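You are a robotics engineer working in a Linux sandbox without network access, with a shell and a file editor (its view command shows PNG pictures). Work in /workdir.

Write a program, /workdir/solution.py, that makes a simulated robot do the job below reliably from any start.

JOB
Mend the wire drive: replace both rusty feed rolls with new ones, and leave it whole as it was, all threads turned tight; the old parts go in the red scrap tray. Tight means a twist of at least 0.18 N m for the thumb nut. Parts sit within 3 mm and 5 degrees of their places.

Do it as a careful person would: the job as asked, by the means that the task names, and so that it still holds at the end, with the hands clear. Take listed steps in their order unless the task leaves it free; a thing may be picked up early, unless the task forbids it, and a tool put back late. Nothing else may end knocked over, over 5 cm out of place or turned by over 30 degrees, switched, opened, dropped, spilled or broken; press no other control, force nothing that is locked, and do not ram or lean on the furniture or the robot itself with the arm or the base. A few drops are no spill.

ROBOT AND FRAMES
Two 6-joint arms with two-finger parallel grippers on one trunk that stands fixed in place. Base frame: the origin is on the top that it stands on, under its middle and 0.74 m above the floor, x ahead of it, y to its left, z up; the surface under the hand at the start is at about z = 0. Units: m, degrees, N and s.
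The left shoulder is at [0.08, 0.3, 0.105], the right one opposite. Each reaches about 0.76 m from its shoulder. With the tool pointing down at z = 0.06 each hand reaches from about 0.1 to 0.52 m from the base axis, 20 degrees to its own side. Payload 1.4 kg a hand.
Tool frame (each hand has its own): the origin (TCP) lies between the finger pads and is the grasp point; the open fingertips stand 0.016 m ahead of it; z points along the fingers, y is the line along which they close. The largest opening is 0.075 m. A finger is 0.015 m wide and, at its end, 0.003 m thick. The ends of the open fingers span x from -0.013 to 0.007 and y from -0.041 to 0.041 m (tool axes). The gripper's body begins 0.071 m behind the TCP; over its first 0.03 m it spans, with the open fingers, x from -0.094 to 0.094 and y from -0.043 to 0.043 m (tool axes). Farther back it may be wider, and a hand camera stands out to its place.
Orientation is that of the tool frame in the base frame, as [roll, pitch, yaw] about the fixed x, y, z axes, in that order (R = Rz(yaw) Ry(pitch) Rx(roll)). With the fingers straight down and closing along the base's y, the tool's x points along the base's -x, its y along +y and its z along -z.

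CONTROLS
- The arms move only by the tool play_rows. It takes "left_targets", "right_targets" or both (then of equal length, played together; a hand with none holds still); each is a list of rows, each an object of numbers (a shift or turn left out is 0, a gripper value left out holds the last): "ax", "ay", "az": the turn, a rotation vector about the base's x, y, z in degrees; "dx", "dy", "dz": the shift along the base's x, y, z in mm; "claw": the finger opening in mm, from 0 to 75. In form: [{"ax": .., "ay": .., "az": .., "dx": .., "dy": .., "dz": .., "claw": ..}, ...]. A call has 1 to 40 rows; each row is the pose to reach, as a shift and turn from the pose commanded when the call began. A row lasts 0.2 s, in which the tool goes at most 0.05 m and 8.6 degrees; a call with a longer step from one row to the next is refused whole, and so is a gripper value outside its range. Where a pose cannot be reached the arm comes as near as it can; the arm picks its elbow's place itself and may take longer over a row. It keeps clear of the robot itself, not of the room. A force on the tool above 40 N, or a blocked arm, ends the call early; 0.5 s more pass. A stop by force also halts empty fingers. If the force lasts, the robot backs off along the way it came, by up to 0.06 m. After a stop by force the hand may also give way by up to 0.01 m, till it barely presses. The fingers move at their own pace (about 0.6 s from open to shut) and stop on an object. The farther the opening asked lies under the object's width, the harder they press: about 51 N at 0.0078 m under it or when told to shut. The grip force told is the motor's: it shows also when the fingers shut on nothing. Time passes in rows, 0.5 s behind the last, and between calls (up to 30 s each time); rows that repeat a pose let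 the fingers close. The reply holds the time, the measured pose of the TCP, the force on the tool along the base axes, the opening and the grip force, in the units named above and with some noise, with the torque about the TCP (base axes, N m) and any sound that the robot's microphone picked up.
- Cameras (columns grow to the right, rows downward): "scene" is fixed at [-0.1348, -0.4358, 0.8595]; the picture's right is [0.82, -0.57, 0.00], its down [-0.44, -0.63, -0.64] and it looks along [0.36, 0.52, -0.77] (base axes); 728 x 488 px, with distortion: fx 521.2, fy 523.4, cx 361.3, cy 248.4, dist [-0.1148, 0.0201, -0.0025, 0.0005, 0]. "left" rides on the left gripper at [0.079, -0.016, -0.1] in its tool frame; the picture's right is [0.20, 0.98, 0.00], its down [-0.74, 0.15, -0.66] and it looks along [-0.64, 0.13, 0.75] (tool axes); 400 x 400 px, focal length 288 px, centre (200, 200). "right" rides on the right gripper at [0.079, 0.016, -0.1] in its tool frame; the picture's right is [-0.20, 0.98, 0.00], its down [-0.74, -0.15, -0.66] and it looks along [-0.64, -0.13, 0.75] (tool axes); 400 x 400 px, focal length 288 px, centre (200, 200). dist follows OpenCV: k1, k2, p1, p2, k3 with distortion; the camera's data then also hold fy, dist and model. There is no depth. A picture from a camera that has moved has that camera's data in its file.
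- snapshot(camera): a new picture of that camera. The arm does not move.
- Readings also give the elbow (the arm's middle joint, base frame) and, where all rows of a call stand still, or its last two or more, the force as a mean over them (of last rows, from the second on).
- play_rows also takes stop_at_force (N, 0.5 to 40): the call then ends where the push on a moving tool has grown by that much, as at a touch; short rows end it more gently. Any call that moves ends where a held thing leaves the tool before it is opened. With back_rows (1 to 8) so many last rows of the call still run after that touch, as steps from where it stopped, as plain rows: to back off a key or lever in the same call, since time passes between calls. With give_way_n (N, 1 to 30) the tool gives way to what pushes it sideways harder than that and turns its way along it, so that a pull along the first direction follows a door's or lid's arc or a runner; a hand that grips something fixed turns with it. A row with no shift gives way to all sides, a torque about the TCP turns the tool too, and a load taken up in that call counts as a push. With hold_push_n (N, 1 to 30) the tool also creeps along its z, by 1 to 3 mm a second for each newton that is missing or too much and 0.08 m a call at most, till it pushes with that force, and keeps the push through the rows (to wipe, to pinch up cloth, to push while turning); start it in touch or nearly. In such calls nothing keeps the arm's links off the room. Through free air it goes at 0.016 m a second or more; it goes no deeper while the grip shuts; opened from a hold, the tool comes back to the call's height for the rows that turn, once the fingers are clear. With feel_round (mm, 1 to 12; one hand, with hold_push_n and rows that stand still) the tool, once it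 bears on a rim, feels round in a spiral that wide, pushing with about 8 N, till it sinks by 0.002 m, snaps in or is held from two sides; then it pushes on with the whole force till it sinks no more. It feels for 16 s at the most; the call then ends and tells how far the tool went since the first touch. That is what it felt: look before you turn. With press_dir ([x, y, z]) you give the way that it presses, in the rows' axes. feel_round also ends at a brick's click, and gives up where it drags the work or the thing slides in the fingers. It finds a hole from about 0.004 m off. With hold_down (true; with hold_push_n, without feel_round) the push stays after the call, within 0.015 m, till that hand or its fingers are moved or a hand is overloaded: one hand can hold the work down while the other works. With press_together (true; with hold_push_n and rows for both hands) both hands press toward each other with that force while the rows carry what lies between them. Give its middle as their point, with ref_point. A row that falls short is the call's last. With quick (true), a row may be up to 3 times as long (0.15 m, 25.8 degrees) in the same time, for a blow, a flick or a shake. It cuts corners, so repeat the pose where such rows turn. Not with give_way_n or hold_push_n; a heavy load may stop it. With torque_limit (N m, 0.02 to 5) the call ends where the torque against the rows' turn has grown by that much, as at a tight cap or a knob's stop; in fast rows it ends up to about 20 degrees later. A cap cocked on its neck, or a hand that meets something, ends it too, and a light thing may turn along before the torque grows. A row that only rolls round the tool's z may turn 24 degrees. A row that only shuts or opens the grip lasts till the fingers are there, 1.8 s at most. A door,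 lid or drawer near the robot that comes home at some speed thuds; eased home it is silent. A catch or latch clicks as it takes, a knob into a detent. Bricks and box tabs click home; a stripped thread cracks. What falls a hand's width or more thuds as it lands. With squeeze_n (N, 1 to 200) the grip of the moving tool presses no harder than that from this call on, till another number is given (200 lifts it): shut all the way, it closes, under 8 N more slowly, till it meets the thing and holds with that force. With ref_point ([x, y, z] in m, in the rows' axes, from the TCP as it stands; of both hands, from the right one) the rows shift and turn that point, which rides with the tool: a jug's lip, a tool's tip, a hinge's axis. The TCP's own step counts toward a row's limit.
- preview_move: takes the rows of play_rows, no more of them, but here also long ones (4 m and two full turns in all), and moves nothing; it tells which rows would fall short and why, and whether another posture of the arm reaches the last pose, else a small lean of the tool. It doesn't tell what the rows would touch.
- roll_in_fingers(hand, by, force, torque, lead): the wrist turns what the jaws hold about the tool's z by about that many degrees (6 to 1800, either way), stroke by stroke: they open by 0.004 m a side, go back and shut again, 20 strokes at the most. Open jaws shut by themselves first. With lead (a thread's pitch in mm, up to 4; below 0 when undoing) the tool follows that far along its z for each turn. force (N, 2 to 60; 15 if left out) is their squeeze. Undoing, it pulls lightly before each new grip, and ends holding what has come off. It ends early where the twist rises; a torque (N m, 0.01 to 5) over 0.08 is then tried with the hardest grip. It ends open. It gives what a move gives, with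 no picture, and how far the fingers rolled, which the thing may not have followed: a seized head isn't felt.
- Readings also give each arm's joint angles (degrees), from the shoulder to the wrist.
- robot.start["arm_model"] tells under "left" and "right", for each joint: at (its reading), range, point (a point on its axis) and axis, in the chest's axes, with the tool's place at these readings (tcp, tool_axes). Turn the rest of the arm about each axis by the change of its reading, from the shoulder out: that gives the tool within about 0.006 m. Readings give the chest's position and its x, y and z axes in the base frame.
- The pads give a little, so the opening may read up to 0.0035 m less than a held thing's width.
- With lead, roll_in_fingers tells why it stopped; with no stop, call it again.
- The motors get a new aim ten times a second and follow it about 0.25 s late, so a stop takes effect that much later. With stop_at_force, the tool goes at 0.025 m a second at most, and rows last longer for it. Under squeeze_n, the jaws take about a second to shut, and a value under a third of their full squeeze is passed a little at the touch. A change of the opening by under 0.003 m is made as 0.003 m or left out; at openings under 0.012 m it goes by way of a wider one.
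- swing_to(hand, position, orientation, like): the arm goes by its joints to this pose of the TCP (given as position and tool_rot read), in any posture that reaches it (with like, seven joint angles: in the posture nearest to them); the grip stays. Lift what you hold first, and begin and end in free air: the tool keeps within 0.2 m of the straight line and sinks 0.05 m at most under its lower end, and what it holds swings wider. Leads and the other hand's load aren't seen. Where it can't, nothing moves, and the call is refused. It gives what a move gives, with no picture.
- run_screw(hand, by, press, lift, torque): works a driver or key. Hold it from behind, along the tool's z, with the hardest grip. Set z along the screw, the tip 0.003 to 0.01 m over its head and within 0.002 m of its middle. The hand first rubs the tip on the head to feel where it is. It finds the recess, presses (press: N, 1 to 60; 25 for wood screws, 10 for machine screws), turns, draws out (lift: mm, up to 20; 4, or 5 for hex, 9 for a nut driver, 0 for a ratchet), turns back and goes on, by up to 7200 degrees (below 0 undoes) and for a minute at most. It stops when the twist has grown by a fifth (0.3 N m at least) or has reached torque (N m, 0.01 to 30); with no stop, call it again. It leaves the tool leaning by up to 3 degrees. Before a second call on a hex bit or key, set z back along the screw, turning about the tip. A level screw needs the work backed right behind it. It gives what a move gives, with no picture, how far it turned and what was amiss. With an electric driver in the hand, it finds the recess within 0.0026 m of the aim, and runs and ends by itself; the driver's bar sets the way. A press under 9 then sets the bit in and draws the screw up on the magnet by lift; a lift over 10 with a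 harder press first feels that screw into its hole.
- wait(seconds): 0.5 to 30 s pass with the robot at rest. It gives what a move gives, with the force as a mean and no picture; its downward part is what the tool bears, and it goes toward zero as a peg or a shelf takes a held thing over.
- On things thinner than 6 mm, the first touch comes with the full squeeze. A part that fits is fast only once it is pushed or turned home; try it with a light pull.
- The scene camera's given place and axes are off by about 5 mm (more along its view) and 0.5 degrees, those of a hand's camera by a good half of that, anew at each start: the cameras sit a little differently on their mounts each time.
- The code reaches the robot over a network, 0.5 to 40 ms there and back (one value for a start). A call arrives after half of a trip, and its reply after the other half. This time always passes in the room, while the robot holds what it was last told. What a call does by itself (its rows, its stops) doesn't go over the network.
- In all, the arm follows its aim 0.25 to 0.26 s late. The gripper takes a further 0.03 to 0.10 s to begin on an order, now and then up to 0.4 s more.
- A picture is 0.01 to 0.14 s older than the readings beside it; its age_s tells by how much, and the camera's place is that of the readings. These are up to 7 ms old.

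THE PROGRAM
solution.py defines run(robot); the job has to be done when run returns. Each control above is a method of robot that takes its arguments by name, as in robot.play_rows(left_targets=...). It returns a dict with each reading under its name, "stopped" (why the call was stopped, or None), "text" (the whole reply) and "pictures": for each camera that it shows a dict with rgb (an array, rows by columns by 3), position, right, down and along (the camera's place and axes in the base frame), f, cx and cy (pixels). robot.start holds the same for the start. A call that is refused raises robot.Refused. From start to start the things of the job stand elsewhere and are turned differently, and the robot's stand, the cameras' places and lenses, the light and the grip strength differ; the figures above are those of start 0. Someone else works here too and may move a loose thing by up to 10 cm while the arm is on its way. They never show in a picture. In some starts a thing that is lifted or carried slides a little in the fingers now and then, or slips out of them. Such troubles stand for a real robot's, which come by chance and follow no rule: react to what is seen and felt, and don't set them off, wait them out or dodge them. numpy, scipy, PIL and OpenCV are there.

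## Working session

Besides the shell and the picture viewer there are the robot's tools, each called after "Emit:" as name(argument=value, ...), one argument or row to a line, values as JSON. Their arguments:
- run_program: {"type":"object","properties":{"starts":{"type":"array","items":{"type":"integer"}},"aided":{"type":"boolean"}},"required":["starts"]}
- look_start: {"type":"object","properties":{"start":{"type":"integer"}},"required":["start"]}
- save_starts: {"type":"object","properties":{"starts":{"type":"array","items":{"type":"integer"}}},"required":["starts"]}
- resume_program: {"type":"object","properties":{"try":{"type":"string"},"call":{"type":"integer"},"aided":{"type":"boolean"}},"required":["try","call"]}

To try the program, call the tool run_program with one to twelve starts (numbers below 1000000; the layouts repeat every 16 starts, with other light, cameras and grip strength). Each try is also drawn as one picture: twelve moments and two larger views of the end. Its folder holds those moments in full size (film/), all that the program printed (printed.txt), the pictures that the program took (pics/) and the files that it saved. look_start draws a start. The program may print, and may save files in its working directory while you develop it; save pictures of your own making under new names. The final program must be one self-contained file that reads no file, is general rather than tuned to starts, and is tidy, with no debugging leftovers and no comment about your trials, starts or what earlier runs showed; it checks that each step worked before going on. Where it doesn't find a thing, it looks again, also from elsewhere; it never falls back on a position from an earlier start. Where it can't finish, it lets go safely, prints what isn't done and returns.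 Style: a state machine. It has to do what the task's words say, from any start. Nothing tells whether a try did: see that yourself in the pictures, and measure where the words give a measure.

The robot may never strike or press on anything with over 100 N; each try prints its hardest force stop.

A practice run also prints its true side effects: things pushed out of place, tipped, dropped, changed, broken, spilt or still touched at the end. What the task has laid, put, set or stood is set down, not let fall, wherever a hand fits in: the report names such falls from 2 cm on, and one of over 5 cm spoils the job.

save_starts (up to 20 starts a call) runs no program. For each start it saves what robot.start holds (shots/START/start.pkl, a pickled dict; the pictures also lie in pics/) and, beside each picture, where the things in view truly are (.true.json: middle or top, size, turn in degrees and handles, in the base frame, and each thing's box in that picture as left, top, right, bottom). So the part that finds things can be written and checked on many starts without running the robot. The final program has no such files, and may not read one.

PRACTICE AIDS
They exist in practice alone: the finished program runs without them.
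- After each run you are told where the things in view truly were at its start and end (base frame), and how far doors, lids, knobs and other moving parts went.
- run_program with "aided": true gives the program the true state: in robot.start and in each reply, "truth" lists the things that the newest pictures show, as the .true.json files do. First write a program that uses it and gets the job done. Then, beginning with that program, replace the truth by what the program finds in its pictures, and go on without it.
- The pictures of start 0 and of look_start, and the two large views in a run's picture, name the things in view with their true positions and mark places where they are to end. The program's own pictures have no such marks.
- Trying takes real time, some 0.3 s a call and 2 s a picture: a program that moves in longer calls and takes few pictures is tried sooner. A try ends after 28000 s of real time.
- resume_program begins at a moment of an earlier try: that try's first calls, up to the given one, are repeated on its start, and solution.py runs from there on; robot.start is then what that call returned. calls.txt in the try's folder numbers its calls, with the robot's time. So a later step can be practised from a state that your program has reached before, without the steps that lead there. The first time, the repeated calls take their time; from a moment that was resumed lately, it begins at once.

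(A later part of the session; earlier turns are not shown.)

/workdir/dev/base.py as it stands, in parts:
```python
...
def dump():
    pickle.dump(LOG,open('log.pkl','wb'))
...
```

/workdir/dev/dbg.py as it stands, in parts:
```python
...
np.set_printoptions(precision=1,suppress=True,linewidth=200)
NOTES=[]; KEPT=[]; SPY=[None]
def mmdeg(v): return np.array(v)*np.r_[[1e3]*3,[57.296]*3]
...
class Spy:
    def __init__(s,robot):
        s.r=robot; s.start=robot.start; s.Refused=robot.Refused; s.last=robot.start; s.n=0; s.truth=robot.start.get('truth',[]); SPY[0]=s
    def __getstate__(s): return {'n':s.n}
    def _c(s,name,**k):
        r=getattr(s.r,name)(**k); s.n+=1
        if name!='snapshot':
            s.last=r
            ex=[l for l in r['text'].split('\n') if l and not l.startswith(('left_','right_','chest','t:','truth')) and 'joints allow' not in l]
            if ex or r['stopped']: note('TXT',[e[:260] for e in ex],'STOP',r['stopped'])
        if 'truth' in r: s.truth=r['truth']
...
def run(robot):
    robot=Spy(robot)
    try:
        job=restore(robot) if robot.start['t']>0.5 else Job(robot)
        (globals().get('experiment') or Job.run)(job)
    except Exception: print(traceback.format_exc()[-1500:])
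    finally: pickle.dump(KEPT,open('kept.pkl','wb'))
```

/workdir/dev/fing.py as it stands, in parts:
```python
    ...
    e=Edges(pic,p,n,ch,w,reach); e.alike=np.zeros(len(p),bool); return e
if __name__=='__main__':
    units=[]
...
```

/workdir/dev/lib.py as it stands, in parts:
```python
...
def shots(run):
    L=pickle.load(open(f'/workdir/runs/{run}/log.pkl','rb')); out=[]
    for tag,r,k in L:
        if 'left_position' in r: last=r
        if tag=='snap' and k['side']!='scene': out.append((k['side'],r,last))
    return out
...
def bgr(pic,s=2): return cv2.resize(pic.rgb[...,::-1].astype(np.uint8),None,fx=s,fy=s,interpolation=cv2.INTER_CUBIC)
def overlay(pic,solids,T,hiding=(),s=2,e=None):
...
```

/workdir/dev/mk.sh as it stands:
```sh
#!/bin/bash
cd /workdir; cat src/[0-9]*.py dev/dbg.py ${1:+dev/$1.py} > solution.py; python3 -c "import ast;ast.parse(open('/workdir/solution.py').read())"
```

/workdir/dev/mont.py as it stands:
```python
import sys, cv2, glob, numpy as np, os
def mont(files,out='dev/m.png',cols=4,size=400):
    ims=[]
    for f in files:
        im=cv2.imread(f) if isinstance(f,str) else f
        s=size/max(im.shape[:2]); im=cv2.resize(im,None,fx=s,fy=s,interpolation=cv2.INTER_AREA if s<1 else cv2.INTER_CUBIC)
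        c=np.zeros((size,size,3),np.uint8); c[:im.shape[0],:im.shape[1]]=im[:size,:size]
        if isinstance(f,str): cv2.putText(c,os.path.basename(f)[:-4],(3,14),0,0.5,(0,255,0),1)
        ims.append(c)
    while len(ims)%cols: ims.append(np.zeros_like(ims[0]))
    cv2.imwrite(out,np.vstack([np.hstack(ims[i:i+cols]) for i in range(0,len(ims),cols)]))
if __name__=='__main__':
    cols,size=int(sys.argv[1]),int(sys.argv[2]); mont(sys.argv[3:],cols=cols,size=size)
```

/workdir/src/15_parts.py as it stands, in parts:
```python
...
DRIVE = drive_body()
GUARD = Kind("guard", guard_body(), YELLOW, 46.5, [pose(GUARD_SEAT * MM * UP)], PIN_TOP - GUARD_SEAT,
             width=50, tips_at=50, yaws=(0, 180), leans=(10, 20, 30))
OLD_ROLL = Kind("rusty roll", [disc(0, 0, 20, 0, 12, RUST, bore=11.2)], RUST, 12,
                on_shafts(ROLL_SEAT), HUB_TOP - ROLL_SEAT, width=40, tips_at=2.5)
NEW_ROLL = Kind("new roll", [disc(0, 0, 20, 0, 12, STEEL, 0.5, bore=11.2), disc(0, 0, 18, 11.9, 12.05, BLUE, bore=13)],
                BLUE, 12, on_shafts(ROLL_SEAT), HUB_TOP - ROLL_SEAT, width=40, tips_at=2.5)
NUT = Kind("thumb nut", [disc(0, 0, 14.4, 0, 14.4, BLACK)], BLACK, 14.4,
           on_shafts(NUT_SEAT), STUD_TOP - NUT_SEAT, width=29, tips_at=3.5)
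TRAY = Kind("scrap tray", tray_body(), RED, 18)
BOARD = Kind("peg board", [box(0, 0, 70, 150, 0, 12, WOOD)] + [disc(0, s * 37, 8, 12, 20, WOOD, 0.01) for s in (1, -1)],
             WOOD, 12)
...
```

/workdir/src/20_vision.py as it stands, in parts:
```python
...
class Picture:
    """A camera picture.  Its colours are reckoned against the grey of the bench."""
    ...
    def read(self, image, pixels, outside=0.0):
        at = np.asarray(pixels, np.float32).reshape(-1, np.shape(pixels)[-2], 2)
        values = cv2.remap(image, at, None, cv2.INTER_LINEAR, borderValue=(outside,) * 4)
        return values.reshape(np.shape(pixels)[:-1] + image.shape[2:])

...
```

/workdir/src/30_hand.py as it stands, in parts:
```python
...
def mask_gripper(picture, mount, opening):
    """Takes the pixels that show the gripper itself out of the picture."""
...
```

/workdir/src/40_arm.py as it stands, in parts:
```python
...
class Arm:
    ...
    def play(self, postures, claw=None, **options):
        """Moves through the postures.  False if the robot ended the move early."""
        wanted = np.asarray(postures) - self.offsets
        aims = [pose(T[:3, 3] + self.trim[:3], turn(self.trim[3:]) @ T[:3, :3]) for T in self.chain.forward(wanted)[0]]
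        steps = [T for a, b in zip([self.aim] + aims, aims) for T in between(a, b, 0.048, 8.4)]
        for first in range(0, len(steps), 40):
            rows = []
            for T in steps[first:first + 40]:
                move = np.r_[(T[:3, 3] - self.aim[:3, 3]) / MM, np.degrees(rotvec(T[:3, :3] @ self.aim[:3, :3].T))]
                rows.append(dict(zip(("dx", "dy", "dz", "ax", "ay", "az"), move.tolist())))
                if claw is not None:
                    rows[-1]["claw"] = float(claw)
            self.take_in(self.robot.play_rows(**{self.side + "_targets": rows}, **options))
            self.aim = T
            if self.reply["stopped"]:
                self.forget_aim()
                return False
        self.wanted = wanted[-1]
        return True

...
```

```bash
cd /workdir && cat runs/013_start0/notes.txt; wc -l src/*.py
```

```text
#0 STATE PREPARE t=0 cpu=0
#5 search guard [244.9  -7.8 124.5] 2 362
#7 notice drive [250.1  21.7  78. ] 0.82 377
#7 drive 0.82 377 jump [-0. -0. -0. -0.  0.  0.]
#9 drive 0.81 407 jump [ 0.   1.9  0.3 -0.3 -0.1 -0.2]
#11 drive 0.72 411 jump [-1.8 -0.3 -1.3  0.5  0.2  0.1]
#13 drive 0.77 337 jump [ 1.8  0.2  1.7 -0.   1.4 -0.5]
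#13 locate scrap tray 0.08 4 at [330.7 248.3   8.9] tilt 1 err [ 10.7 -51.7  -6.1] t0
#16 drive 0.83 394 jump [  4.8 -15.1  -0.3  -2.1  -1.3  -0.1]
#16 locate peg board 0.82 51 at [ 244.1 -275.9    9.4] tilt 0 err [-5.9 -5.9 -0.6] t0
#16 locate new roll 0.81 52 at [ 140.7 -227.2    4.8] tilt 0 err [-6.3 -4.2 -1.2] t0
#16 locate new roll 0.85 68 at [160.5 -53.3   2. ] tilt 0 err [-2.5 -4.3 -4. ] t0
#18 drive 0.82 425 jump [-0.2  0.8 -0.4  0.1  0.4 -0.1]
#20 drive 0.81 367 jump [-0.7 -0.5 -0.5 -0.   0.1 -0.2]
#20 locate new roll 0.82 58 at [ 140.5 -227.1    4.8] tilt 0 err [-6.5 -4.1 -1.2] t0
#20 locate new roll 0.85 42 at [158.9 -54.1   1.5] tilt 0 err [-4.1 -5.1 -4.5] t0
#20 STATE FIND_PARTS t=55 cpu=10
#22 search scrap tray [326.  302.4  18. ] 1 341
#24 locate scrap tray 0.81 105 at [325.5 296.8  15.4] tilt 1 err [ 5.5 -3.2  0.4] t0
#24 STATE GUARD_OFF t=67 cpu=11
#24 grip for guard 0.8644448256170993 ('right', 10, 0)
#27 drive 0.83 428 jump [-0.   0.4  0.4 -0.  -0.3  0.1]
#31 drive 0.83 438 jump [-0.1  0.1  0.6  0.1 -0.  -0.1]
#31 hover error [0.3 0.1 0.8] 0.41880198400912466
#32 down lag [-0.1  0.1 15.1]
   99 src/00_head.py
  116 src/10_solids.py
   85 src/15_parts.py
  308 src/20_vision.py
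   92 src/30_hand.py
  224 src/40_arm.py
   74 src/45_plan.py
  192 src/50_world.py
  244 src/55_hands.py
   72 src/58_fit.py
  120 src/60_job.py
 1626 total
```

View /workdir/runs/013_start0/film.png

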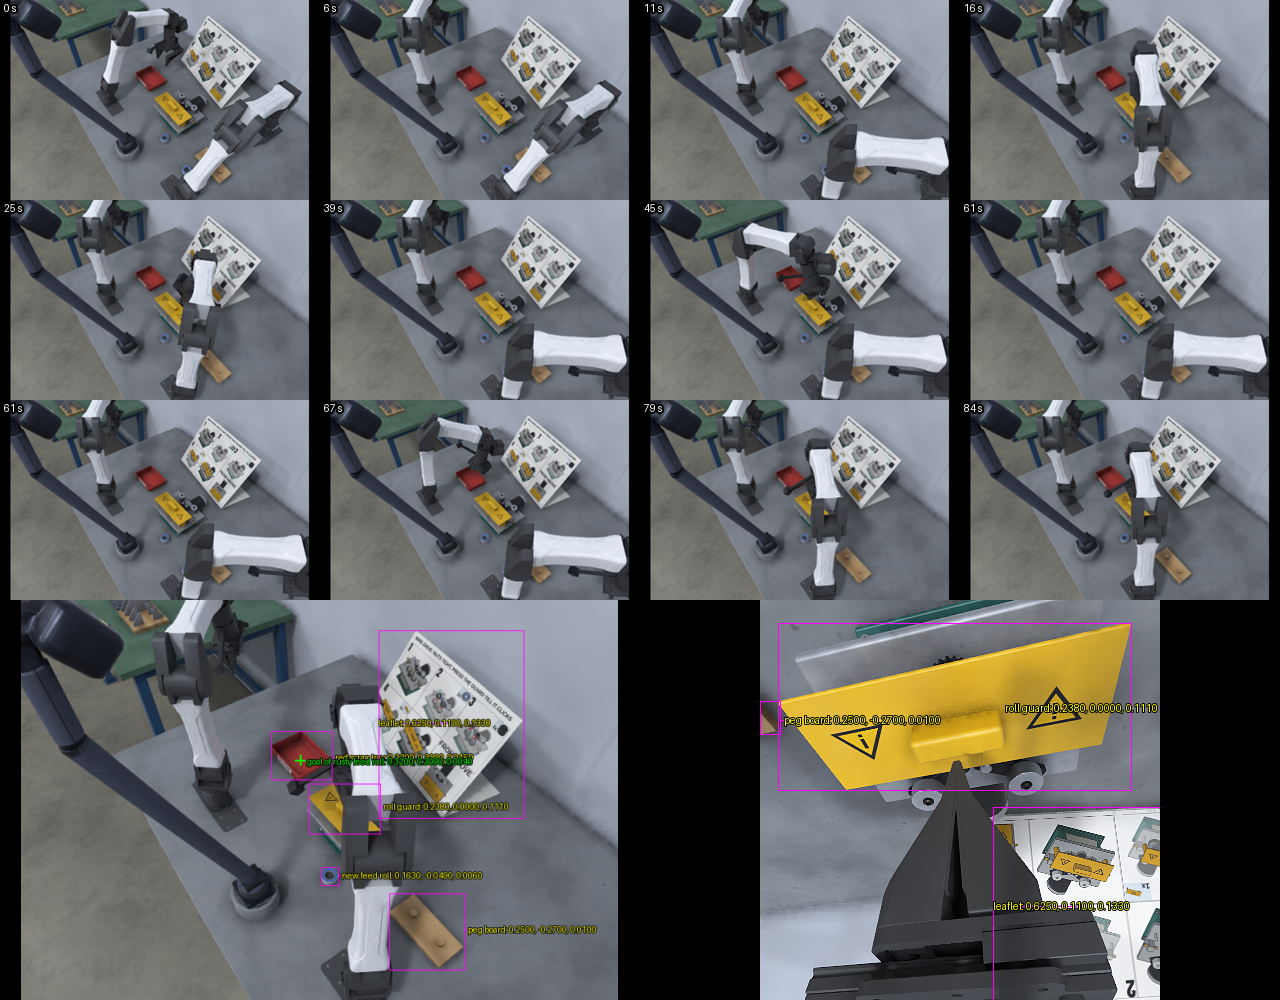

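```bash
cd /workdir && sed -i 's/rows\[-1\]\["claw"\] = float(claw)/rows[-1]["claw"] = float(claw \/ MM)/' src/40_arm.py && sed -i 's/leans=(10, 20, 30))/leans=(20, 30))/' src/15_parts.py && dev/mk.sh
```

```text
(no output)
```

Emit:
run_program(
  starts=[0],
  aided=true,
)

```text
start 0: the program ran to its end; ended at 326 s after 181 calls; force stops 0; side effects: none; picture: runs/014_start0/film.png
truly, at the start (base frame, m): new feed roll middle [0.147, -0.223, 0.006], turned -41.0 degrees; new feed roll middle [0.163, -0.049, 0.006], turned 6.0 degrees; roll guard middle [0.238, 0.0, 0.111], turned -90.0 degrees; scrap top [0.32, 0.3, 0.004], turned -90.0 degrees; red scrap tray middle [0.32, 0.3, 0.015], turned -90.0 degrees; peg board middle [0.25, -0.27, 0.01], turned -90.0 degrees; leaflet middle [0.625, 0.11, 0.133], turned -100.0 degrees
truly, at the end (base frame, m): new feed roll middle [0.163, -0.049, 0.006], turned 6.0 degrees; thumb nut middle [0.17, 0.478, 0.009], turned -174.0 degrees; thumb nut middle [0.254, -0.033, 0.111], turned -54.0 degrees; roll guard middle [0.282, -0.484, 0.033], turned -131.0 degrees; rusty feed roll middle [0.254, 0.033, 0.096], turned -90.0 degrees; rusty feed roll middle [0.254, -0.033, 0.096], turned -64.0 degrees; scrap top [0.32, 0.3, 0.004], turned -90.0 degrees; peg board middle [0.25, -0.27, 0.01], turned -90.0 degrees; red scrap tray middle [0.32, 0.3, 0.015], turned -90.0 degrees; leaflet middle [0.625, 0.11, 0.133], turned -100.0 degrees
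Traceback (most recent call last):
  File "solution.py", line 1685, in run
    (globals().get('experiment') or Job.run)(job)
    ~~~~~~~~~~~~~~~~~~~~~~~~~~~~~~~~~~~~~~~~^^^^^
  File "solution.py", line 1534, in run
    self.state = getattr(self, self.state.name.lower())()
                 ~~~~~~~~~~~~~~~~~~~~~~~~~~~~~~~~~~~~~~^^
  File "solution.py", line 1592, in nut_off
    arm = self.hands.unscrew(self.seated(NUT)[seat])
  File "solution.py", line 1489, in unscrew
    self.close_on(arm, nut)
    ~~~~~~~~~~~~~^^^^^^^^^^
  File "solution.py", line 1338, in close_on
    raise Trouble("the fingers did not get the %s" % kind.name)
<run_path>.Trouble: the fingers did not get the thumb nut
```

```bash
cd /workdir && tail -n +18 runs/014_start0/notes.txt | cut -c1-200
```

```text
#24 grip for guard 1.0715033081020413 ('right', 20, 0)
#27 drive 0.84 421 jump [0.9 0.6 0.8 0.1 0.5 0. ]
#33 drive 0.80 395 jump [-0.3  0.4  0.  -0.   0.1 -0. ]
#33 hover error [-0.1  0.1 -0.7] 0.47895091448739796
#34 down lag [-0.4 -0.4  0.3]
#37 TXT ['heard: pop'] STOP None
#37 lifted lag [-1.1 -0.8 -0.4] 0.0493
#38 grip 0.83 266 [ 0.2 -0.3  0.4 -0.7 -0.9  0.1]
#38 drive 0.74 151 jump [ 0.3 -0.2 -0.1  0.   0.1  0. ]
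#38 park guard [ 260. -480.    0.] 2.7483218581309288
#40 grip 0.83 278 [-0.  -0.2 -0.1 -0.1 -0.  -0. ]
#44 lower z 74.4 lag [ 1.  -1.   0.1] F [-0.8, 0.2, -0.3]
#45 lower z 71.2 lag [ 0.7  0.1 -0.1] F [0.7, -0.7, -0.9]
#46 lower z 68.2 lag [-1.2 -0.1 -0.2] F [1.2, 0.8, -0.2]
#47 lower z 65.1 lag [-0.3 -0.4 -0.2] F [0.8, 0.2, 1.1]
#48 lower z 64.8 lag [ 0.1 -0.2  2.5] F [1.2, -1.2, 3.7]
#49 lower z 64.7 lag [-0.2 -0.6  5.4] F [1.9, -0.2, 6.4]
#49 set down at [ 259.8 -480.7   -2.6]
#53 locate guard 0.85 361 at [ 258.  -483.2   27.9] tilt 2 err [-24.    0.8  -5.1] t0
#53 STATE NUT_OFF t=108 cpu=13
#56 drive 0.70 303 jump [ 0.2 -0.1  0.4  0.  -0.1 -0.5]
#60 drive 0.67 312 jump [-0.5 -0.3  0.6  0.1 -0.   0.1]
#60 locate peg board 0.77 50 at [ 242.1 -279.3    6.7] tilt 0 err [-7.9 -9.3 -3.3] t0
#60 hover error [1.1 0.2 0.3] 0.4733634842586462
#61 down lag [-1.9 -0.5 -0.6]
#66 stroke 0 z 121.0 rose -0.1 lag [-2.3 -0.9 -9.9] 0.027 [-0.29, -0.17, -0.03]
#75 stroke 1 z 122.1 rose 0.2 lag [-4.2 -2.6 -9.3] 0.0267 [-0.19, -0.17, -0.01]
#84 stroke 2 z 124.0 rose 0.7 lag [-3.4 -1.7 -7.6] 0.027 [-0.29, -0.04, 0.01]
#92 stroke 3 z 122.9 rose 0.3 lag [-4.2 -2.4 -9.7] 0.0278 [-0.19, 0.11, -0.08]
#101 stroke 4 z 124.1 rose 0.2 lag [-3.9 -1.9 -9.3] 0.0278 [-0.18, -0.09, -0.03]
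#109 stroke 5 z 124.6 rose 0.2 lag [-3.1 -2.1 -9.4] 0.027 [-0.23, -0.14, 0.03]
#118 stroke 6 z 125.4 rose 0.4 lag [-4.4 -2.7 -9. ] 0.0267 [-0.14, -0.05, 0.01]
#127 stroke 7 z 126.5 rose 0.1 lag [-3.3 -2.1 -8.9] 0.027 [-0.27, -0.08, -0.02]
#135 stroke 8 z 128.0 rose 6.6 lag [-3.8 -2.7 -1.6] 0.0275 [-0.1, 0.01, -0.01]
#137 grip 0.81 26 [-1.5 -0.1 -0.2  0.1 -1.9  0. ]
#137 drive 0.74 300 jump [ 0.   0.2 -1.1  0.1  0.  -0.1]
#137 park thumb nut [180. 480.   0.] 5.210977794990513
#139 grip 0.83 27 [-0.3  0.1  0.2  0.   0.2 -0. ]
#143 lower z 28.6 lag [-0.4  0.6  2. ] F [1.2, -0.3, 1.0]
#144 lower z 25.3 lag [-0.4 -0.1  1.7] F [2.1, 3.1, 1.1]
#145 lower z 22.3 lag [-0.5 -0.5  1.7] F [-1.1, -0.2, 3.1]
#146 lower z 22.2 lag [-1.   0.1  4.6] F [1.1, -0.1, 3.3]
#146 set down at [179.  480.1   2.6]
#150 locate thumb nut 0.78 44 at [177.9 479.5   8.8] tilt 0 err [ 7.9  1.5 -0.2] t0
#150 STATE NUT_OFF t=283 cpu=17
#153 drive 0.70 302 jump [-1.2  1.3 -1.4 -0.5 -0.2  0.1]
#153 locate new roll 0.82 43 at [ 139.5 -228.2    3.7] tilt 0 err [-7.5 -5.2 -2.3] t0
#153 locate new roll 0.82 83 at [159.8 -53.3   1.4] tilt 0 err [-3.2 -4.3 -4.6] t0
#157 drive 0.74 330 jump [-1.7  0.2 -0.  -0.  -0.1  0.2]
#157 locate new roll 0.85 103 at [160.  -52.8   2.1] tilt 0 err [-3.  -3.8 -3.9] t0
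#157 locate peg board 0.83 69 at [ 243.1 -279.7    6.8] tilt 1 err [-6.9 -9.7 -3.2] t0
#157 hover error [-1.6  1.   0.7] 0.16562854939650146
#165 drive 0.73 325 jump [-0.1  0.2  0.1 -0.   0.  -0. ]
#165 locate new roll 0.83 103 at [160.  -52.8   1.9] tilt 0 err [-3.  -3.8 -4.1] t0
#165 locate peg board 0.85 68 at [ 242.9 -291.3    2.9] tilt 2 err [ -7.1 -21.3  -7.1] t0
#165 hover error [ 0.3 -0.6 -0.6] 0.13496423824184492
#166 down lag [-0.2  0.2  1.3]
#170 TXT ['stopped in row 26 (right hand): the held thing left the tool; the commanded pose is now the measured one'] STOP stopped in row 26 (right hand): the held thing left the tool; the commanded p
#171 stroke 0 z 136.3 rose -0.8 lag [-2.8 -4.4 -8.8] 0.0 [0.06, -0.07, 0.0]
#174 TXT ['right hand out of reach, approached as far as the arm can: row 23 (row 23: joint 4 at its end (1 is at the shoulder); short by 0.002 m and 6.0 degrees)'] STOP None
#175 TXT ['right hand out of reach, approached as far as the arm can: row 1 (row 1: joint 4 at its end (1 is at the shoulder); short by 0.003 m and 6.0 degrees)'] STOP None
#176 TXT ['right hand out of reach, approached as far as the arm can: row 1 (row 1: joint 4 at its end (1 is at the shoulder); short by 0.013 m and 4.0 degrees)'] STOP None
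#179 width 0.0
#181 TXT ['right hand out of reach, approached as far as the arm can: row 1 (row 1: joint 4 at its end (1 is at the shoulder); short by 0.009 m and 0.0 degrees)'] STOP None
```

```bash
cd /workdir && sed -n 160,175p runs/014_start0/calls.txt | cut -c1-400; ls runs/014_start0; python3 dev/mont.py 3 500 runs/014_start0/pics/{157,165}_right.png runs/014_start0/pics/{033,038,053}_right.png runs/014_start0/pics/137_left.png
```

```text
160 297.9 s play_rows
161 298.6 s play_rows
162 299.3 s play_rows
163 300.0 s play_rows
164 300.8 s play_rows
165 300.8 s snapshot
166 303.0 s play_rows
167 303.7 s play_rows
168 305.2 s play_rows
169 306.1 s play_rows
170 312.1 s play_rows
171 312.9 s play_rows
172 313.6 s play_rows
173 314.5 s play_rows
174 319.6 s play_rows
175 320.4 s play_rows
calls.txt
ck_0.pkl
ck_150.pkl
ck_20.pkl
ck_24.pkl
ck_53.pkl
film
film.png
kept.pkl
notes.txt
pics
printed.txt
solution.py[ WARN:0@0.007] global loadsave.cpp:275 findDecoder imread_('runs/014_start0/pics/157_right.png'): can't open/read file: check file path/integrity
Traceback (most recent call last):
  File "/workdir/dev/mont.py", line 13, in <module>
    cols,size=int(sys.argv[1]),int(sys.argv[2]); mont(sys.argv[3:],cols=cols,size=size)
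                                                 ~~~~^^^^^^^^^^^^^^^^^^^^^^^^^^^^^^^^^^
  File "/workdir/dev/mont.py", line 6, in mont
    s=size/max(im.shape[:2]); im=cv2.resize(im,None,fx=s,fy=s,interpolation=cv2.INTER_AREA if s<1 else cv2.INTER_CUBIC)
               ^^^^^^^^
AttributeError: 'NoneType' object has no attribute 'shape'
```

```bash
cd /workdir && ls runs/014_start0/pics/*.png | xargs -n1 basename | tr '\n' ' '; ls runs/014_start0/film;  python3 dev/mont.py 3 500 $(ls runs/014_start0/pics/*.png | tail -3) runs/014_start0/pics/03[34]_right.png runs/014_start0/pics/03[89]_right.png runs/014_start0/pics/13[78]_left.png
```

```text
000_left.png 000_right.png 000_scene.png 007_scene.png 010_right.png 012_right.png 015_right.png 018_right.png 023_left.png 025_left.png 028_left.png 031_scene.png 034_left.png 039_right.png 045_right.png 052_right.png 055_right.png 069_right.png 074_left.png 078_left.png 168_left.png 171_left.png 182_left.png 186_right.png 190_right.png 198_right.png 00_0s.png
01_11s.png
02_37s.png
03_61s.png
04_78s.png
05_98s.png
06_126s.png
07_150s.png
08_185s.png
09_224s.png
10_291s.png
11_326s.png[ WARN:0@0.021] global loadsave.cpp:275 findDecoder imread_('runs/014_start0/pics/03[34]_right.png'): can't open/read file: check file path/integrity
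Traceback (most recent call last):
  File "/workdir/dev/mont.py", line 13, in <module>
    cols,size=int(sys.argv[1]),int(sys.argv[2]); mont(sys.argv[3:],cols=cols,size=size)
                                                 ~~~~^^^^^^^^^^^^^^^^^^^^^^^^^^^^^^^^^^
  File "/workdir/dev/mont.py", line 6, in mont
    s=size/max(im.shape[:2]); im=cv2.resize(im,None,fx=s,fy=s,interpolation=cv2.INTER_AREA if s<1 else cv2.INTER_CUBIC)
               ^^^^^^^^
AttributeError: 'NoneType' object has no attribute 'shape'
```

```bash
cd /workdir && cat > dev/pic.py <<'EOF'
"""pic.py RUN cols size n[:tag] ...  -> dev/m.png ; pictures by call number, with the model's outline if a tag is given"""
exec(open('/workdir/dev/lib.py').read())
import json
def files(run):
    d=glob.glob(f'/workdir/runs/{run}*')[0] if not os.path.isdir(f'/workdir/runs/{run}') else f'/workdir/runs/{run}'
    ns=[int(l.split()[0]) for l in open(d+'/calls.txt') if 'snapshot' in l]
    fs=[f for f in sorted(glob.glob(d+'/pics/*.png'),key=lambda f:int(os.path.basename(f).split('_')[0])) if not os.path.basename(f).startswith('000')]
    return d,dict(zip(ns[-len(fs):],fs))
def load(f):
    j=json.load(open(f[:-4]+'.json')); j['rgb']=cv2.imread(f)[...,::-1]
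    for k in ('f','cx','cy'):
        if k not in j: print(j.keys())
    return Picture(j)
KIND={k.name:k for k in (GUARD,OLD_ROLL,NEW_ROLL,NUT,TRAY,BOARD)}
if __name__=='__main__':
    d,fs=files(sys.argv[1]); cols,size=int(sys.argv[2]),int(sys.argv[3]); kept=pickle.load(open(d+'/kept.pkl','rb')); ims=[]
    for a in sys.argv[4:]:
        n,_,tag=a.partition(':'); n=int(n); tag,_,zoom=tag.partition(':'); pic=load(fs[n]); s=2 if not zoom else 4
        im=(255*(bgr(pic,s)/255.)**0.7).astype(np.uint8)
        for k in [k for k in kept if k['n']==n and tag and k['tag'].replace(' ','_').startswith(tag)]:
            mask_gripper(pic,k['mount'],k['width'])
            solids=DRIVE if k['tag']=='drive' else KIND[k['held'] if k['tag']=='grip' else k['tag']].solids
            im=overlay(pic,solids,k['T'],s=s)
        if zoom: im=im[400:1200,400:1200].copy()
        f=size/max(im.shape[:2]); im=cv2.resize(im,None,fx=f,fy=f,interpolation=cv2.INTER_AREA); t=np.zeros((size,size,3),np.uint8); t[:im.shape[0],:im.shape[1]]=im[:size,:size]
        cv2.putText(t,a,(4,16),0,0.55,(0,255,0),2); ims.append(t)
    while len(ims)%cols: ims.append(np.zeros_like(ims[0]))
    cv2.imwrite('/workdir/dev/m.png',np.vstack([np.hstack(ims[i:i+cols]) for i in range(0,len(ims),cols)]))
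EOF
python3 dev/pic.py 014 3 500 33 38:grip 53:guard 137:grip 157:drive 165
```

```text
(no output)
```

View /workdir/dev/m.png

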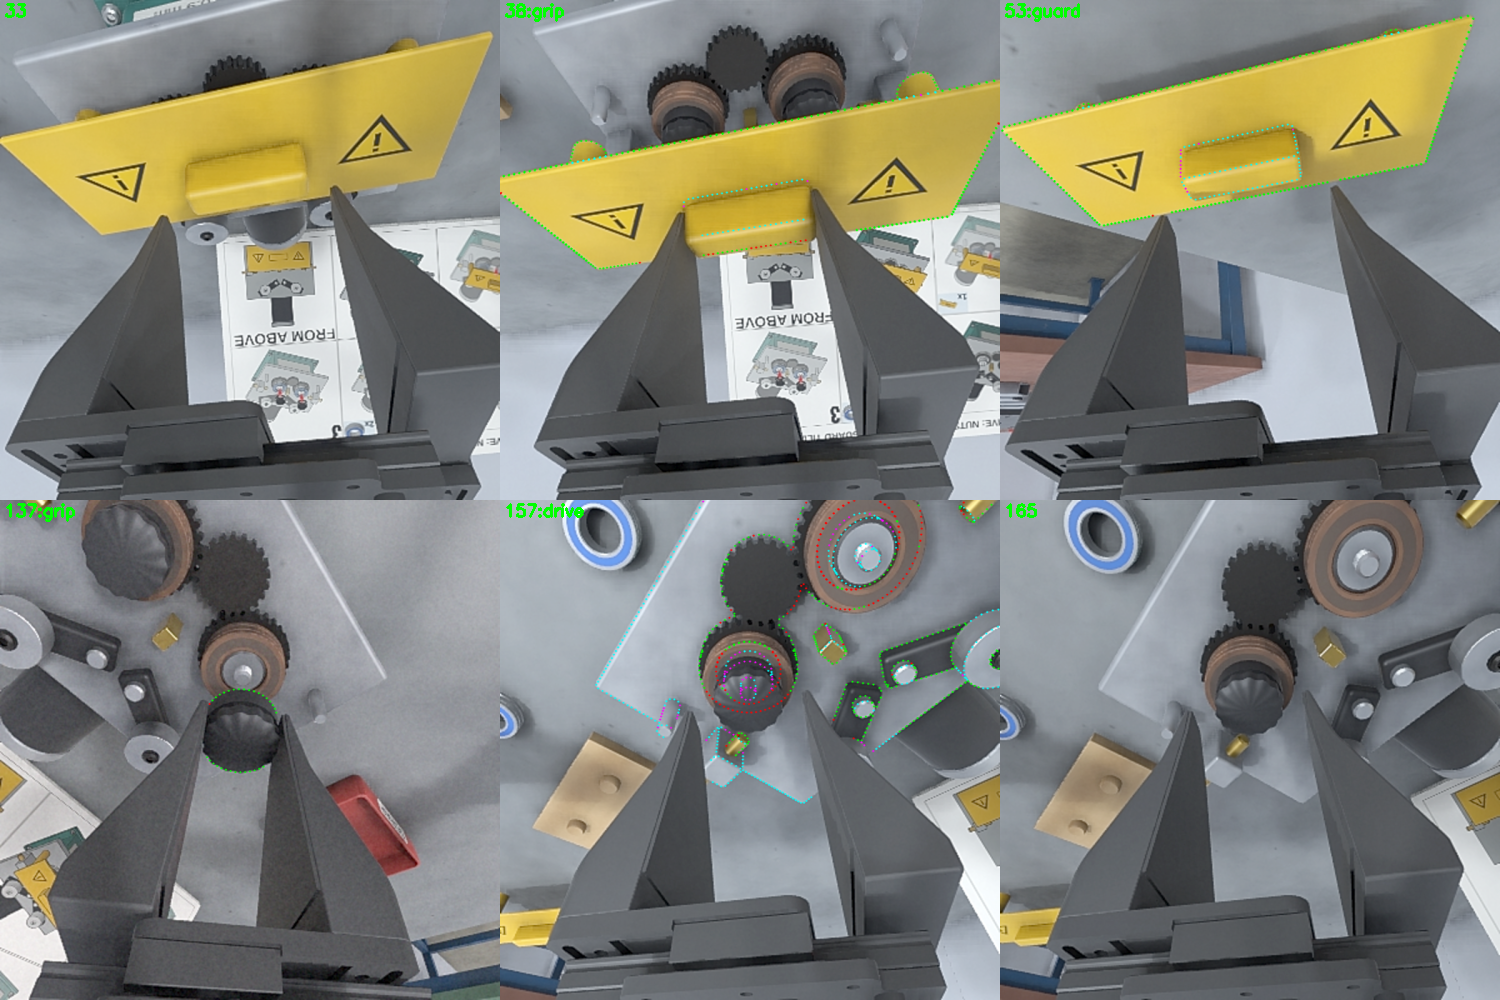

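```bash
cd /workdir && python3 - <<'EOF'
p='dev/dbg.py'; s=open(p).read()
s=s.replace("""            s.last=r
""","""            s.last=r
            for side in ('left','right'):
                if side+'_targets' in k:
                    rows=k[side+'_targets']
                    with open('moves.txt','a') as f: f.write('#%d %s %d rows to %s | p %s j %s w %.1f F %s M %s\\n'%(s.n,side[0],len(rows),np.array(list(rows[-1].values())),np.array(r[side+'_position'])*1e3,np.delete(r[side+'_joint angles'],2),r[side+'_width']*1e3,r[side+'_contact_force'],r[side+'_torque']))
                    ROWS[s.n]=rows
""").replace("NOTES=[];","ROWS={};").replace("finally: pickle.dump(KEPT,open('kept.pkl','wb'))","finally: pickle.dump(KEPT,open('kept.pkl','wb')); pickle.dump(ROWS,open('rows.pkl','wb'))")
open(p,'w').write(s)
EOF
dev/mk.sh
```

```text
(no output)
```

Emit:
resume_program(
  try="014_start0",
  call=150,
  aided=true,
)

```text
start 0: the program ran to its end; ended at 320 s after 23 calls; force stops 1, the hardest at 40 N; side effects: none; picture: runs/015_start0/film.png
truly, at the start (base frame, m): new feed roll middle [0.147, -0.223, 0.006], turned -41.0 degrees; new feed roll middle [0.163, -0.049, 0.006], turned 6.0 degrees; roll guard middle [0.238, 0.0, 0.111], turned -90.0 degrees; scrap top [0.32, 0.3, 0.004], turned -90.0 degrees; red scrap tray middle [0.32, 0.3, 0.015], turned -90.0 degrees; peg board middle [0.25, -0.27, 0.01], turned -90.0 degrees; leaflet middle [0.625, 0.11, 0.133], turned -100.0 degrees
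truly, at the end (base frame, m): new feed roll middle [0.147, -0.223, 0.006], turned -41.0 degrees; new feed roll middle [0.163, -0.049, 0.006], turned 6.0 degrees; thumb nut middle [0.17, 0.478, 0.009], turned -174.0 degrees; thumb nut middle [0.254, -0.033, 0.111], turned 118.0 degrees; roll guard middle [0.282, -0.484, 0.033], turned -131.0 degrees; rusty feed roll middle [0.254, 0.033, 0.096], turned -90.0 degrees; rusty feed roll middle [0.254, -0.033, 0.096], turned -92.0 degrees; scrap top [0.32, 0.3, 0.004], turned -90.0 degrees; peg board middle [0.25, -0.27, 0.01], turned -90.0 degrees; red scrap tray middle [0.32, 0.3, 0.015], turned -90.0 degrees; leaflet middle [0.625, 0.11, 0.133], turned -100.0 degrees
restored (np.float64(0.0002999999999999947), '/workdir/runs/014_start0/ck_150.pkl', 150)
Traceback (most recent call last):
  File "solution.py", line 1690, in run
    (globals().get('experiment') or Job.run)(job)
    ~~~~~~~~~~~~~~~~~~~~~~~~~~~~~~~~~~~~~~~~^^^^^
  File "solution.py", line 1534, in run
    self.state = getattr(self, self.state.name.lower())()
                 ~~~~~~~~~~~~~~~~~~~~~~~~~~~~~~~~~~~~~~^^
  File "solution.py", line 1592, in nut_off
    arm = self.hands.unscrew(self.seated(NUT)[seat])
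  File "solution.py", line 1489, in unscrew
    self.close_on(arm, nut)
    ~~~~~~~~~~~~~^^^^^^^^^^
  File "solution.py", line 1338, in close_on
    raise Trouble("the fingers did not get the %s" % kind.name)
<run_path>.Trouble: the fingers did not get the thumb nut
```

```bash
cd /workdir && cat runs/015_start0/moves.txt | cut -c1-220; grep -v locate runs/015_start0/notes.txt | cut -c1-250; python3 - <<'EOF'
import pickle,numpy as np
np.set_printoptions(precision=1,suppress=True)
R=pickle.load(open('/workdir/runs/015_start0/rows.pkl','rb'))
for n,r in R.items():
    if len(r)>22 and n>153: print(n); print(np.array([list(x.values()) for x in r])[::2]); break
EOF
```

```text
#151 l 10 rows to [ 80.3  25.8 172.3  17.9 -13.4 -11.2] | p [248.4 500.3 218.3] j [-47.7  -3.1  85.6  79.2  88.4  -0.7] w 42.5 F [-0.2, 1.3, -2.4] M [0.06, -0.01, 0.01]
#152 r 19 rows to [-16.4 482.6 -60.1  18.6  12.8   4.8  75. ] | p [254.3 -23.4 171.1] j [48.4 12.5 79.9 83.9 91.8 84.6] w 75.0 F [4.4, 6.0, 4.7] M [-0.04, 0.08, -0.01]
#154 r 1 rows to [ 0.  0.  0. -0.  0.  0. 43.] | p [254.1 -23.8 170.5] j [48.3 12.5 80.  83.9 91.7 84.5] w 43.0 F [0.1, 0.0, 0.6] M [0.01, 0.01, 0.03]
#155 r 2 rows to [ -1.2   0.3 -26.3  -0.2   0.5   0.1] | p [253.5 -23.3 143.8] j [48.4 12.2 86.6 78.2 91.7 84.6] w 43.0 F [2.7, 3.7, 3.9] M [-0.04, 0.06, -0.01]
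#156 r 1 rows to [-0.6 -0.  -0.7 -0.1 -0.3 -0. ] | p [253.2 -23.1 143.3] j [48.5 12.2 86.7 78.2 91.7 84.6] w 43.0 F [1.2, 1.5, 1.3] M [-0.02, 0.0, -0.03]
#158 r 3 rows to [ -0.7   0.6 -16.8   0.    0.1   0. ] | p [252.8 -22.1 125.4] j [48.7 12.1 90.8 74.1 91.7 84.7] w 43.0 F [2.0, 1.4, 2.1] M [-0.06, 0.07, 0.02]
#159 r 1 rows to [-0.6 -0.5  0.6 -0.1 -0.2 -0.1] | p [251.6 -22.8 125.9] j [48.9 11.7 91.1 74.  92.  84.9] w 43.0 F [0.9, 0.0, 0.2] M [0.01, 0.01, 0.02]
#160 r 1 rows to [ 0.  0.  0. -0.  0. -0.  0.] | p [251.7 -23.  125.8] j [48.9 11.6 91.3 73.9 92.  84.9] w 27.8 F [-0.2, 0.1, -1.1] M [0.05, 0.04, 0.06]
#161 r 2 rows to [ 0.  0.  0.  0. -0. -0.] | p [251.7 -23.  125.8] j [48.9 11.6 91.3 73.9 92.  84.9] w 27.8 F [-0.3, -0.9, 0.4] M [0.08, 0.01, 0.01]
#162 r 40 rows to [-58.5 -45.9 -31.2  20.2  77.  -70.8] | p [244.9 -34.6 149.8] j [ 55.7 -24.9 130.9  30.8  76.4 -79.8] w 0.0 F [-0.3, -1.5, -0.7] M [0.07, -0.08, 0.04]
#163 r 1 rows to [-0.1 -0.1  8.   0.   0.  -0. ] | p [243.5 -36.2 153.1] j [ 55.6 -24.6 129.4  33.1  76.3 -79.9] w 0.0 F [-1.2, -2.1, -4.7] M [0.11, -0.14, 0.03]
#164 r 1 rows to [ 0.1  0.1 -8.   0.  -0.   0. ] | p [243.8 -34.9 149.9] j [ 55.7 -24.7 130.4  31.6  76.3 -79.8] w 0.0 F [0.0, 0.9, 2.3] M [-0.1, 0.03, -0.03]
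#165 r 1 rows to [ 0.  0.  0.  0.  0.  0. 43.] | p [245.1 -32.9 151.4] j [ 55.8 -24.5 130.4  31.   76.3 -80.3] w 43.0 F [-0.8, -2.3, -1.3] M [0.12, -0.12, 0.02]
#166 r 40 rows to [-41.6 -51.8 -19.3 -77.5 -61.4  47.3] | p [211.7 -71.  123.9] j [ 60.  -22.9 127.3  55.  108.9 117.3] w 43.0 F [0.6, 1.4, 1.1] M [0.01, 0.08, 0.02]
#167 r 30 rows to [ 46.9 136.9 -45.9 -10.6  21.9 -21.5] | p [213.6 -72.1 122.9] j [ 59.7 -22.6 127.3  55.  109.2 117.7] w 43.0 F [-0.8, -0.2, -0.4] M [0.04, 0.02, 0.02]
#168 r 1 rows to [ 10.  10. -10.   3.  -3.  -3.] | p [216.8 -69.7 123. ] j [ 59.6 -22.3 127.3  54.1 109.5 117.7] w 43.0 F [-0.1, 0.6, 0.4] M [-0.01, 0.04, 0.02]
#169 r 1 rows to [ 0.  0.  0.  0.  0. -0.] | p [216.8 -69.7 123. ] j [ 59.6 -22.3 127.3  54.1 109.5 117.7] w 43.0 F [-0.2, 0.1, 0.7] M [0.0, 0.02, 0.01]
#170 r 1 rows to [0. 0. 0. 0. 0. 0. 0.] | p [218.3 -70.1 122.1] j [ 59.5 -22.1 127.4  54.  109.8 117.5] w 0.0 F [0.9, 0.1, 0.3] M [0.03, 0.04, -0.02]
#171 r 2 rows to [ 0.  0.  0.  0.  0. -0.] | p [218.3 -70.1 122.1] j [ 59.5 -22.1 127.4  54.  109.7 117.5] w 0.0 F [-0.1, -0.5, -0.8] M [0.02, 0.0, 0.03]
#172 r 1 rows to [ 0.  0.  0.  0.  0.  0. 43.] | p [213.4 -70.5 121. ] j [ 59.8 -22.1 127.3  54.7 109.  117.6] w 43.0 F [-1.3, 0.3, 0.1] M [-0.04, 0.15, 0.06]
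#173 r 3 rows to [ 0.1 -2.3 31.5  4.1 -1.8  0.5] | p [218.1 -71.5 151.5] j [ 58.9 -26.  124.9  55.9 109.1 117. ] w 43.0 F [0.0, -0.5, -2.5] M [0.08, -0.01, 0.04]
#150 STATE NUT_OFF t=283 cpu=0
#153 drive 0.71 311 jump [-1.   1.1 -1.2 -0.4 -0.2  0.1]
#157 drive 0.73 325 jump [-1.   0.4 -0.  -0.1 -0.1  0.1]
#157 hover error [-1.3  0.1 -0.3] 0.3100408730392992
#158 down lag [ 0.7  0.6 -0.8]
#162 TXT ['stops so far: 1, the hardest at 40 N', 'stopped in row 26 (right hand): the force on the tool passed its limit at 40 N (the readings are from after the stop); the commanded pose is now the measured one'] STOP stopped in row 26 (right hand)
#163 TXT ['stops so far: 1, the hardest at 40 N'] STOP None
#163 stroke 0 z 133.9 rose 3.5 lag [-1.5 -1.6 -4.5] 0.0 [0.11, -0.14, 0.03]
#164 TXT ['stops so far: 1, the hardest at 40 N'] STOP None
#165 TXT ['stops so far: 1, the hardest at 40 N'] STOP None
#166 TXT ['right hand out of reach, approached as far as the arm can: row 28 (row 28: joint 6 at its end (1 is at the shoulder); short by 0.004 m and 6.0 degrees)', 'stops so far: 1, the hardest at 40 N'] STOP None
#167 TXT ['right hand out of reach, approached as far as the arm can: row 1 (row 1: joint 6 at its end (1 is at the shoulder); short by 0.018 m and 8.0 degrees)', 'stops so far: 1, the hardest at 40 N'] STOP None
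#168 TXT ['right hand out of reach, approached as far as the arm can: row 1 (row 1: joint 6 at its end (1 is at the shoulder); short by 0.014 m and 4.0 degrees)', 'stops so far: 1, the hardest at 40 N'] STOP None
#169 TXT ['stops so far: 1, the hardest at 40 N'] STOP None
#170 TXT ['stops so far: 1, the hardest at 40 N'] STOP None
#171 TXT ['stops so far: 1, the hardest at 40 N'] STOP None
#171 width 0.0
#172 TXT ['stops so far: 1, the hardest at 40 N'] STOP None
#173 TXT ['stops so far: 1, the hardest at 40 N'] STOP None
162
[[   0.2   -0.2   -0.3   -0.6   -0.1    7.9]
 [   0.6   -0.3   -0.7   -1.6   -0.3   23.7]
 [   1.    -0.1   -1.    -2.7   -0.5   39.5]
 [   1.3    0.3   -1.1   -3.7   -0.7   55.3]
 [   1.6    0.8   -1.    -4.8   -1.    71.1]
 [   1.7    1.6   -0.7   -5.8   -1.3   86.9]
 [   1.7    2.5   -0.2   -6.8   -1.6  102.7]
 [   1.6    3.5    0.4   -7.8   -2.   118.5]
 [   1.3    4.4    1.1   -8.9   -2.4  134.2]
 [  -1.7    2.1   -1.5  -10.2  -11.2  147.1]
 [  -7.6   -3.5   -7.4  -11.6  -29.6  155.8]
 [ -13.4   -9.1  -13.3  -13.   -49.4  162.6]
 [ -19.3  -14.7  -19.2   14.    69.3 -163.5]
 [ -25.1  -20.3  -25.    13.3   80.6 -145.3]
 [ -31.   -25.9  -30.9   12.5   89.4 -126.5]
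 [ -36.8  -31.6  -36.8   11.6   95.8 -107.4]
 [ -42.6  -37.2  -42.7   10.5  100.1  -88.1]
 [ -49.1  -43.2  -21.4   18.9   87.8  -78.4]
 [ -46.7  -37.7  -10.4   26.7   79.   -68.7]
 [ -49.8  -37.5  -20.6   25.4   76.7  -67.4]]
```

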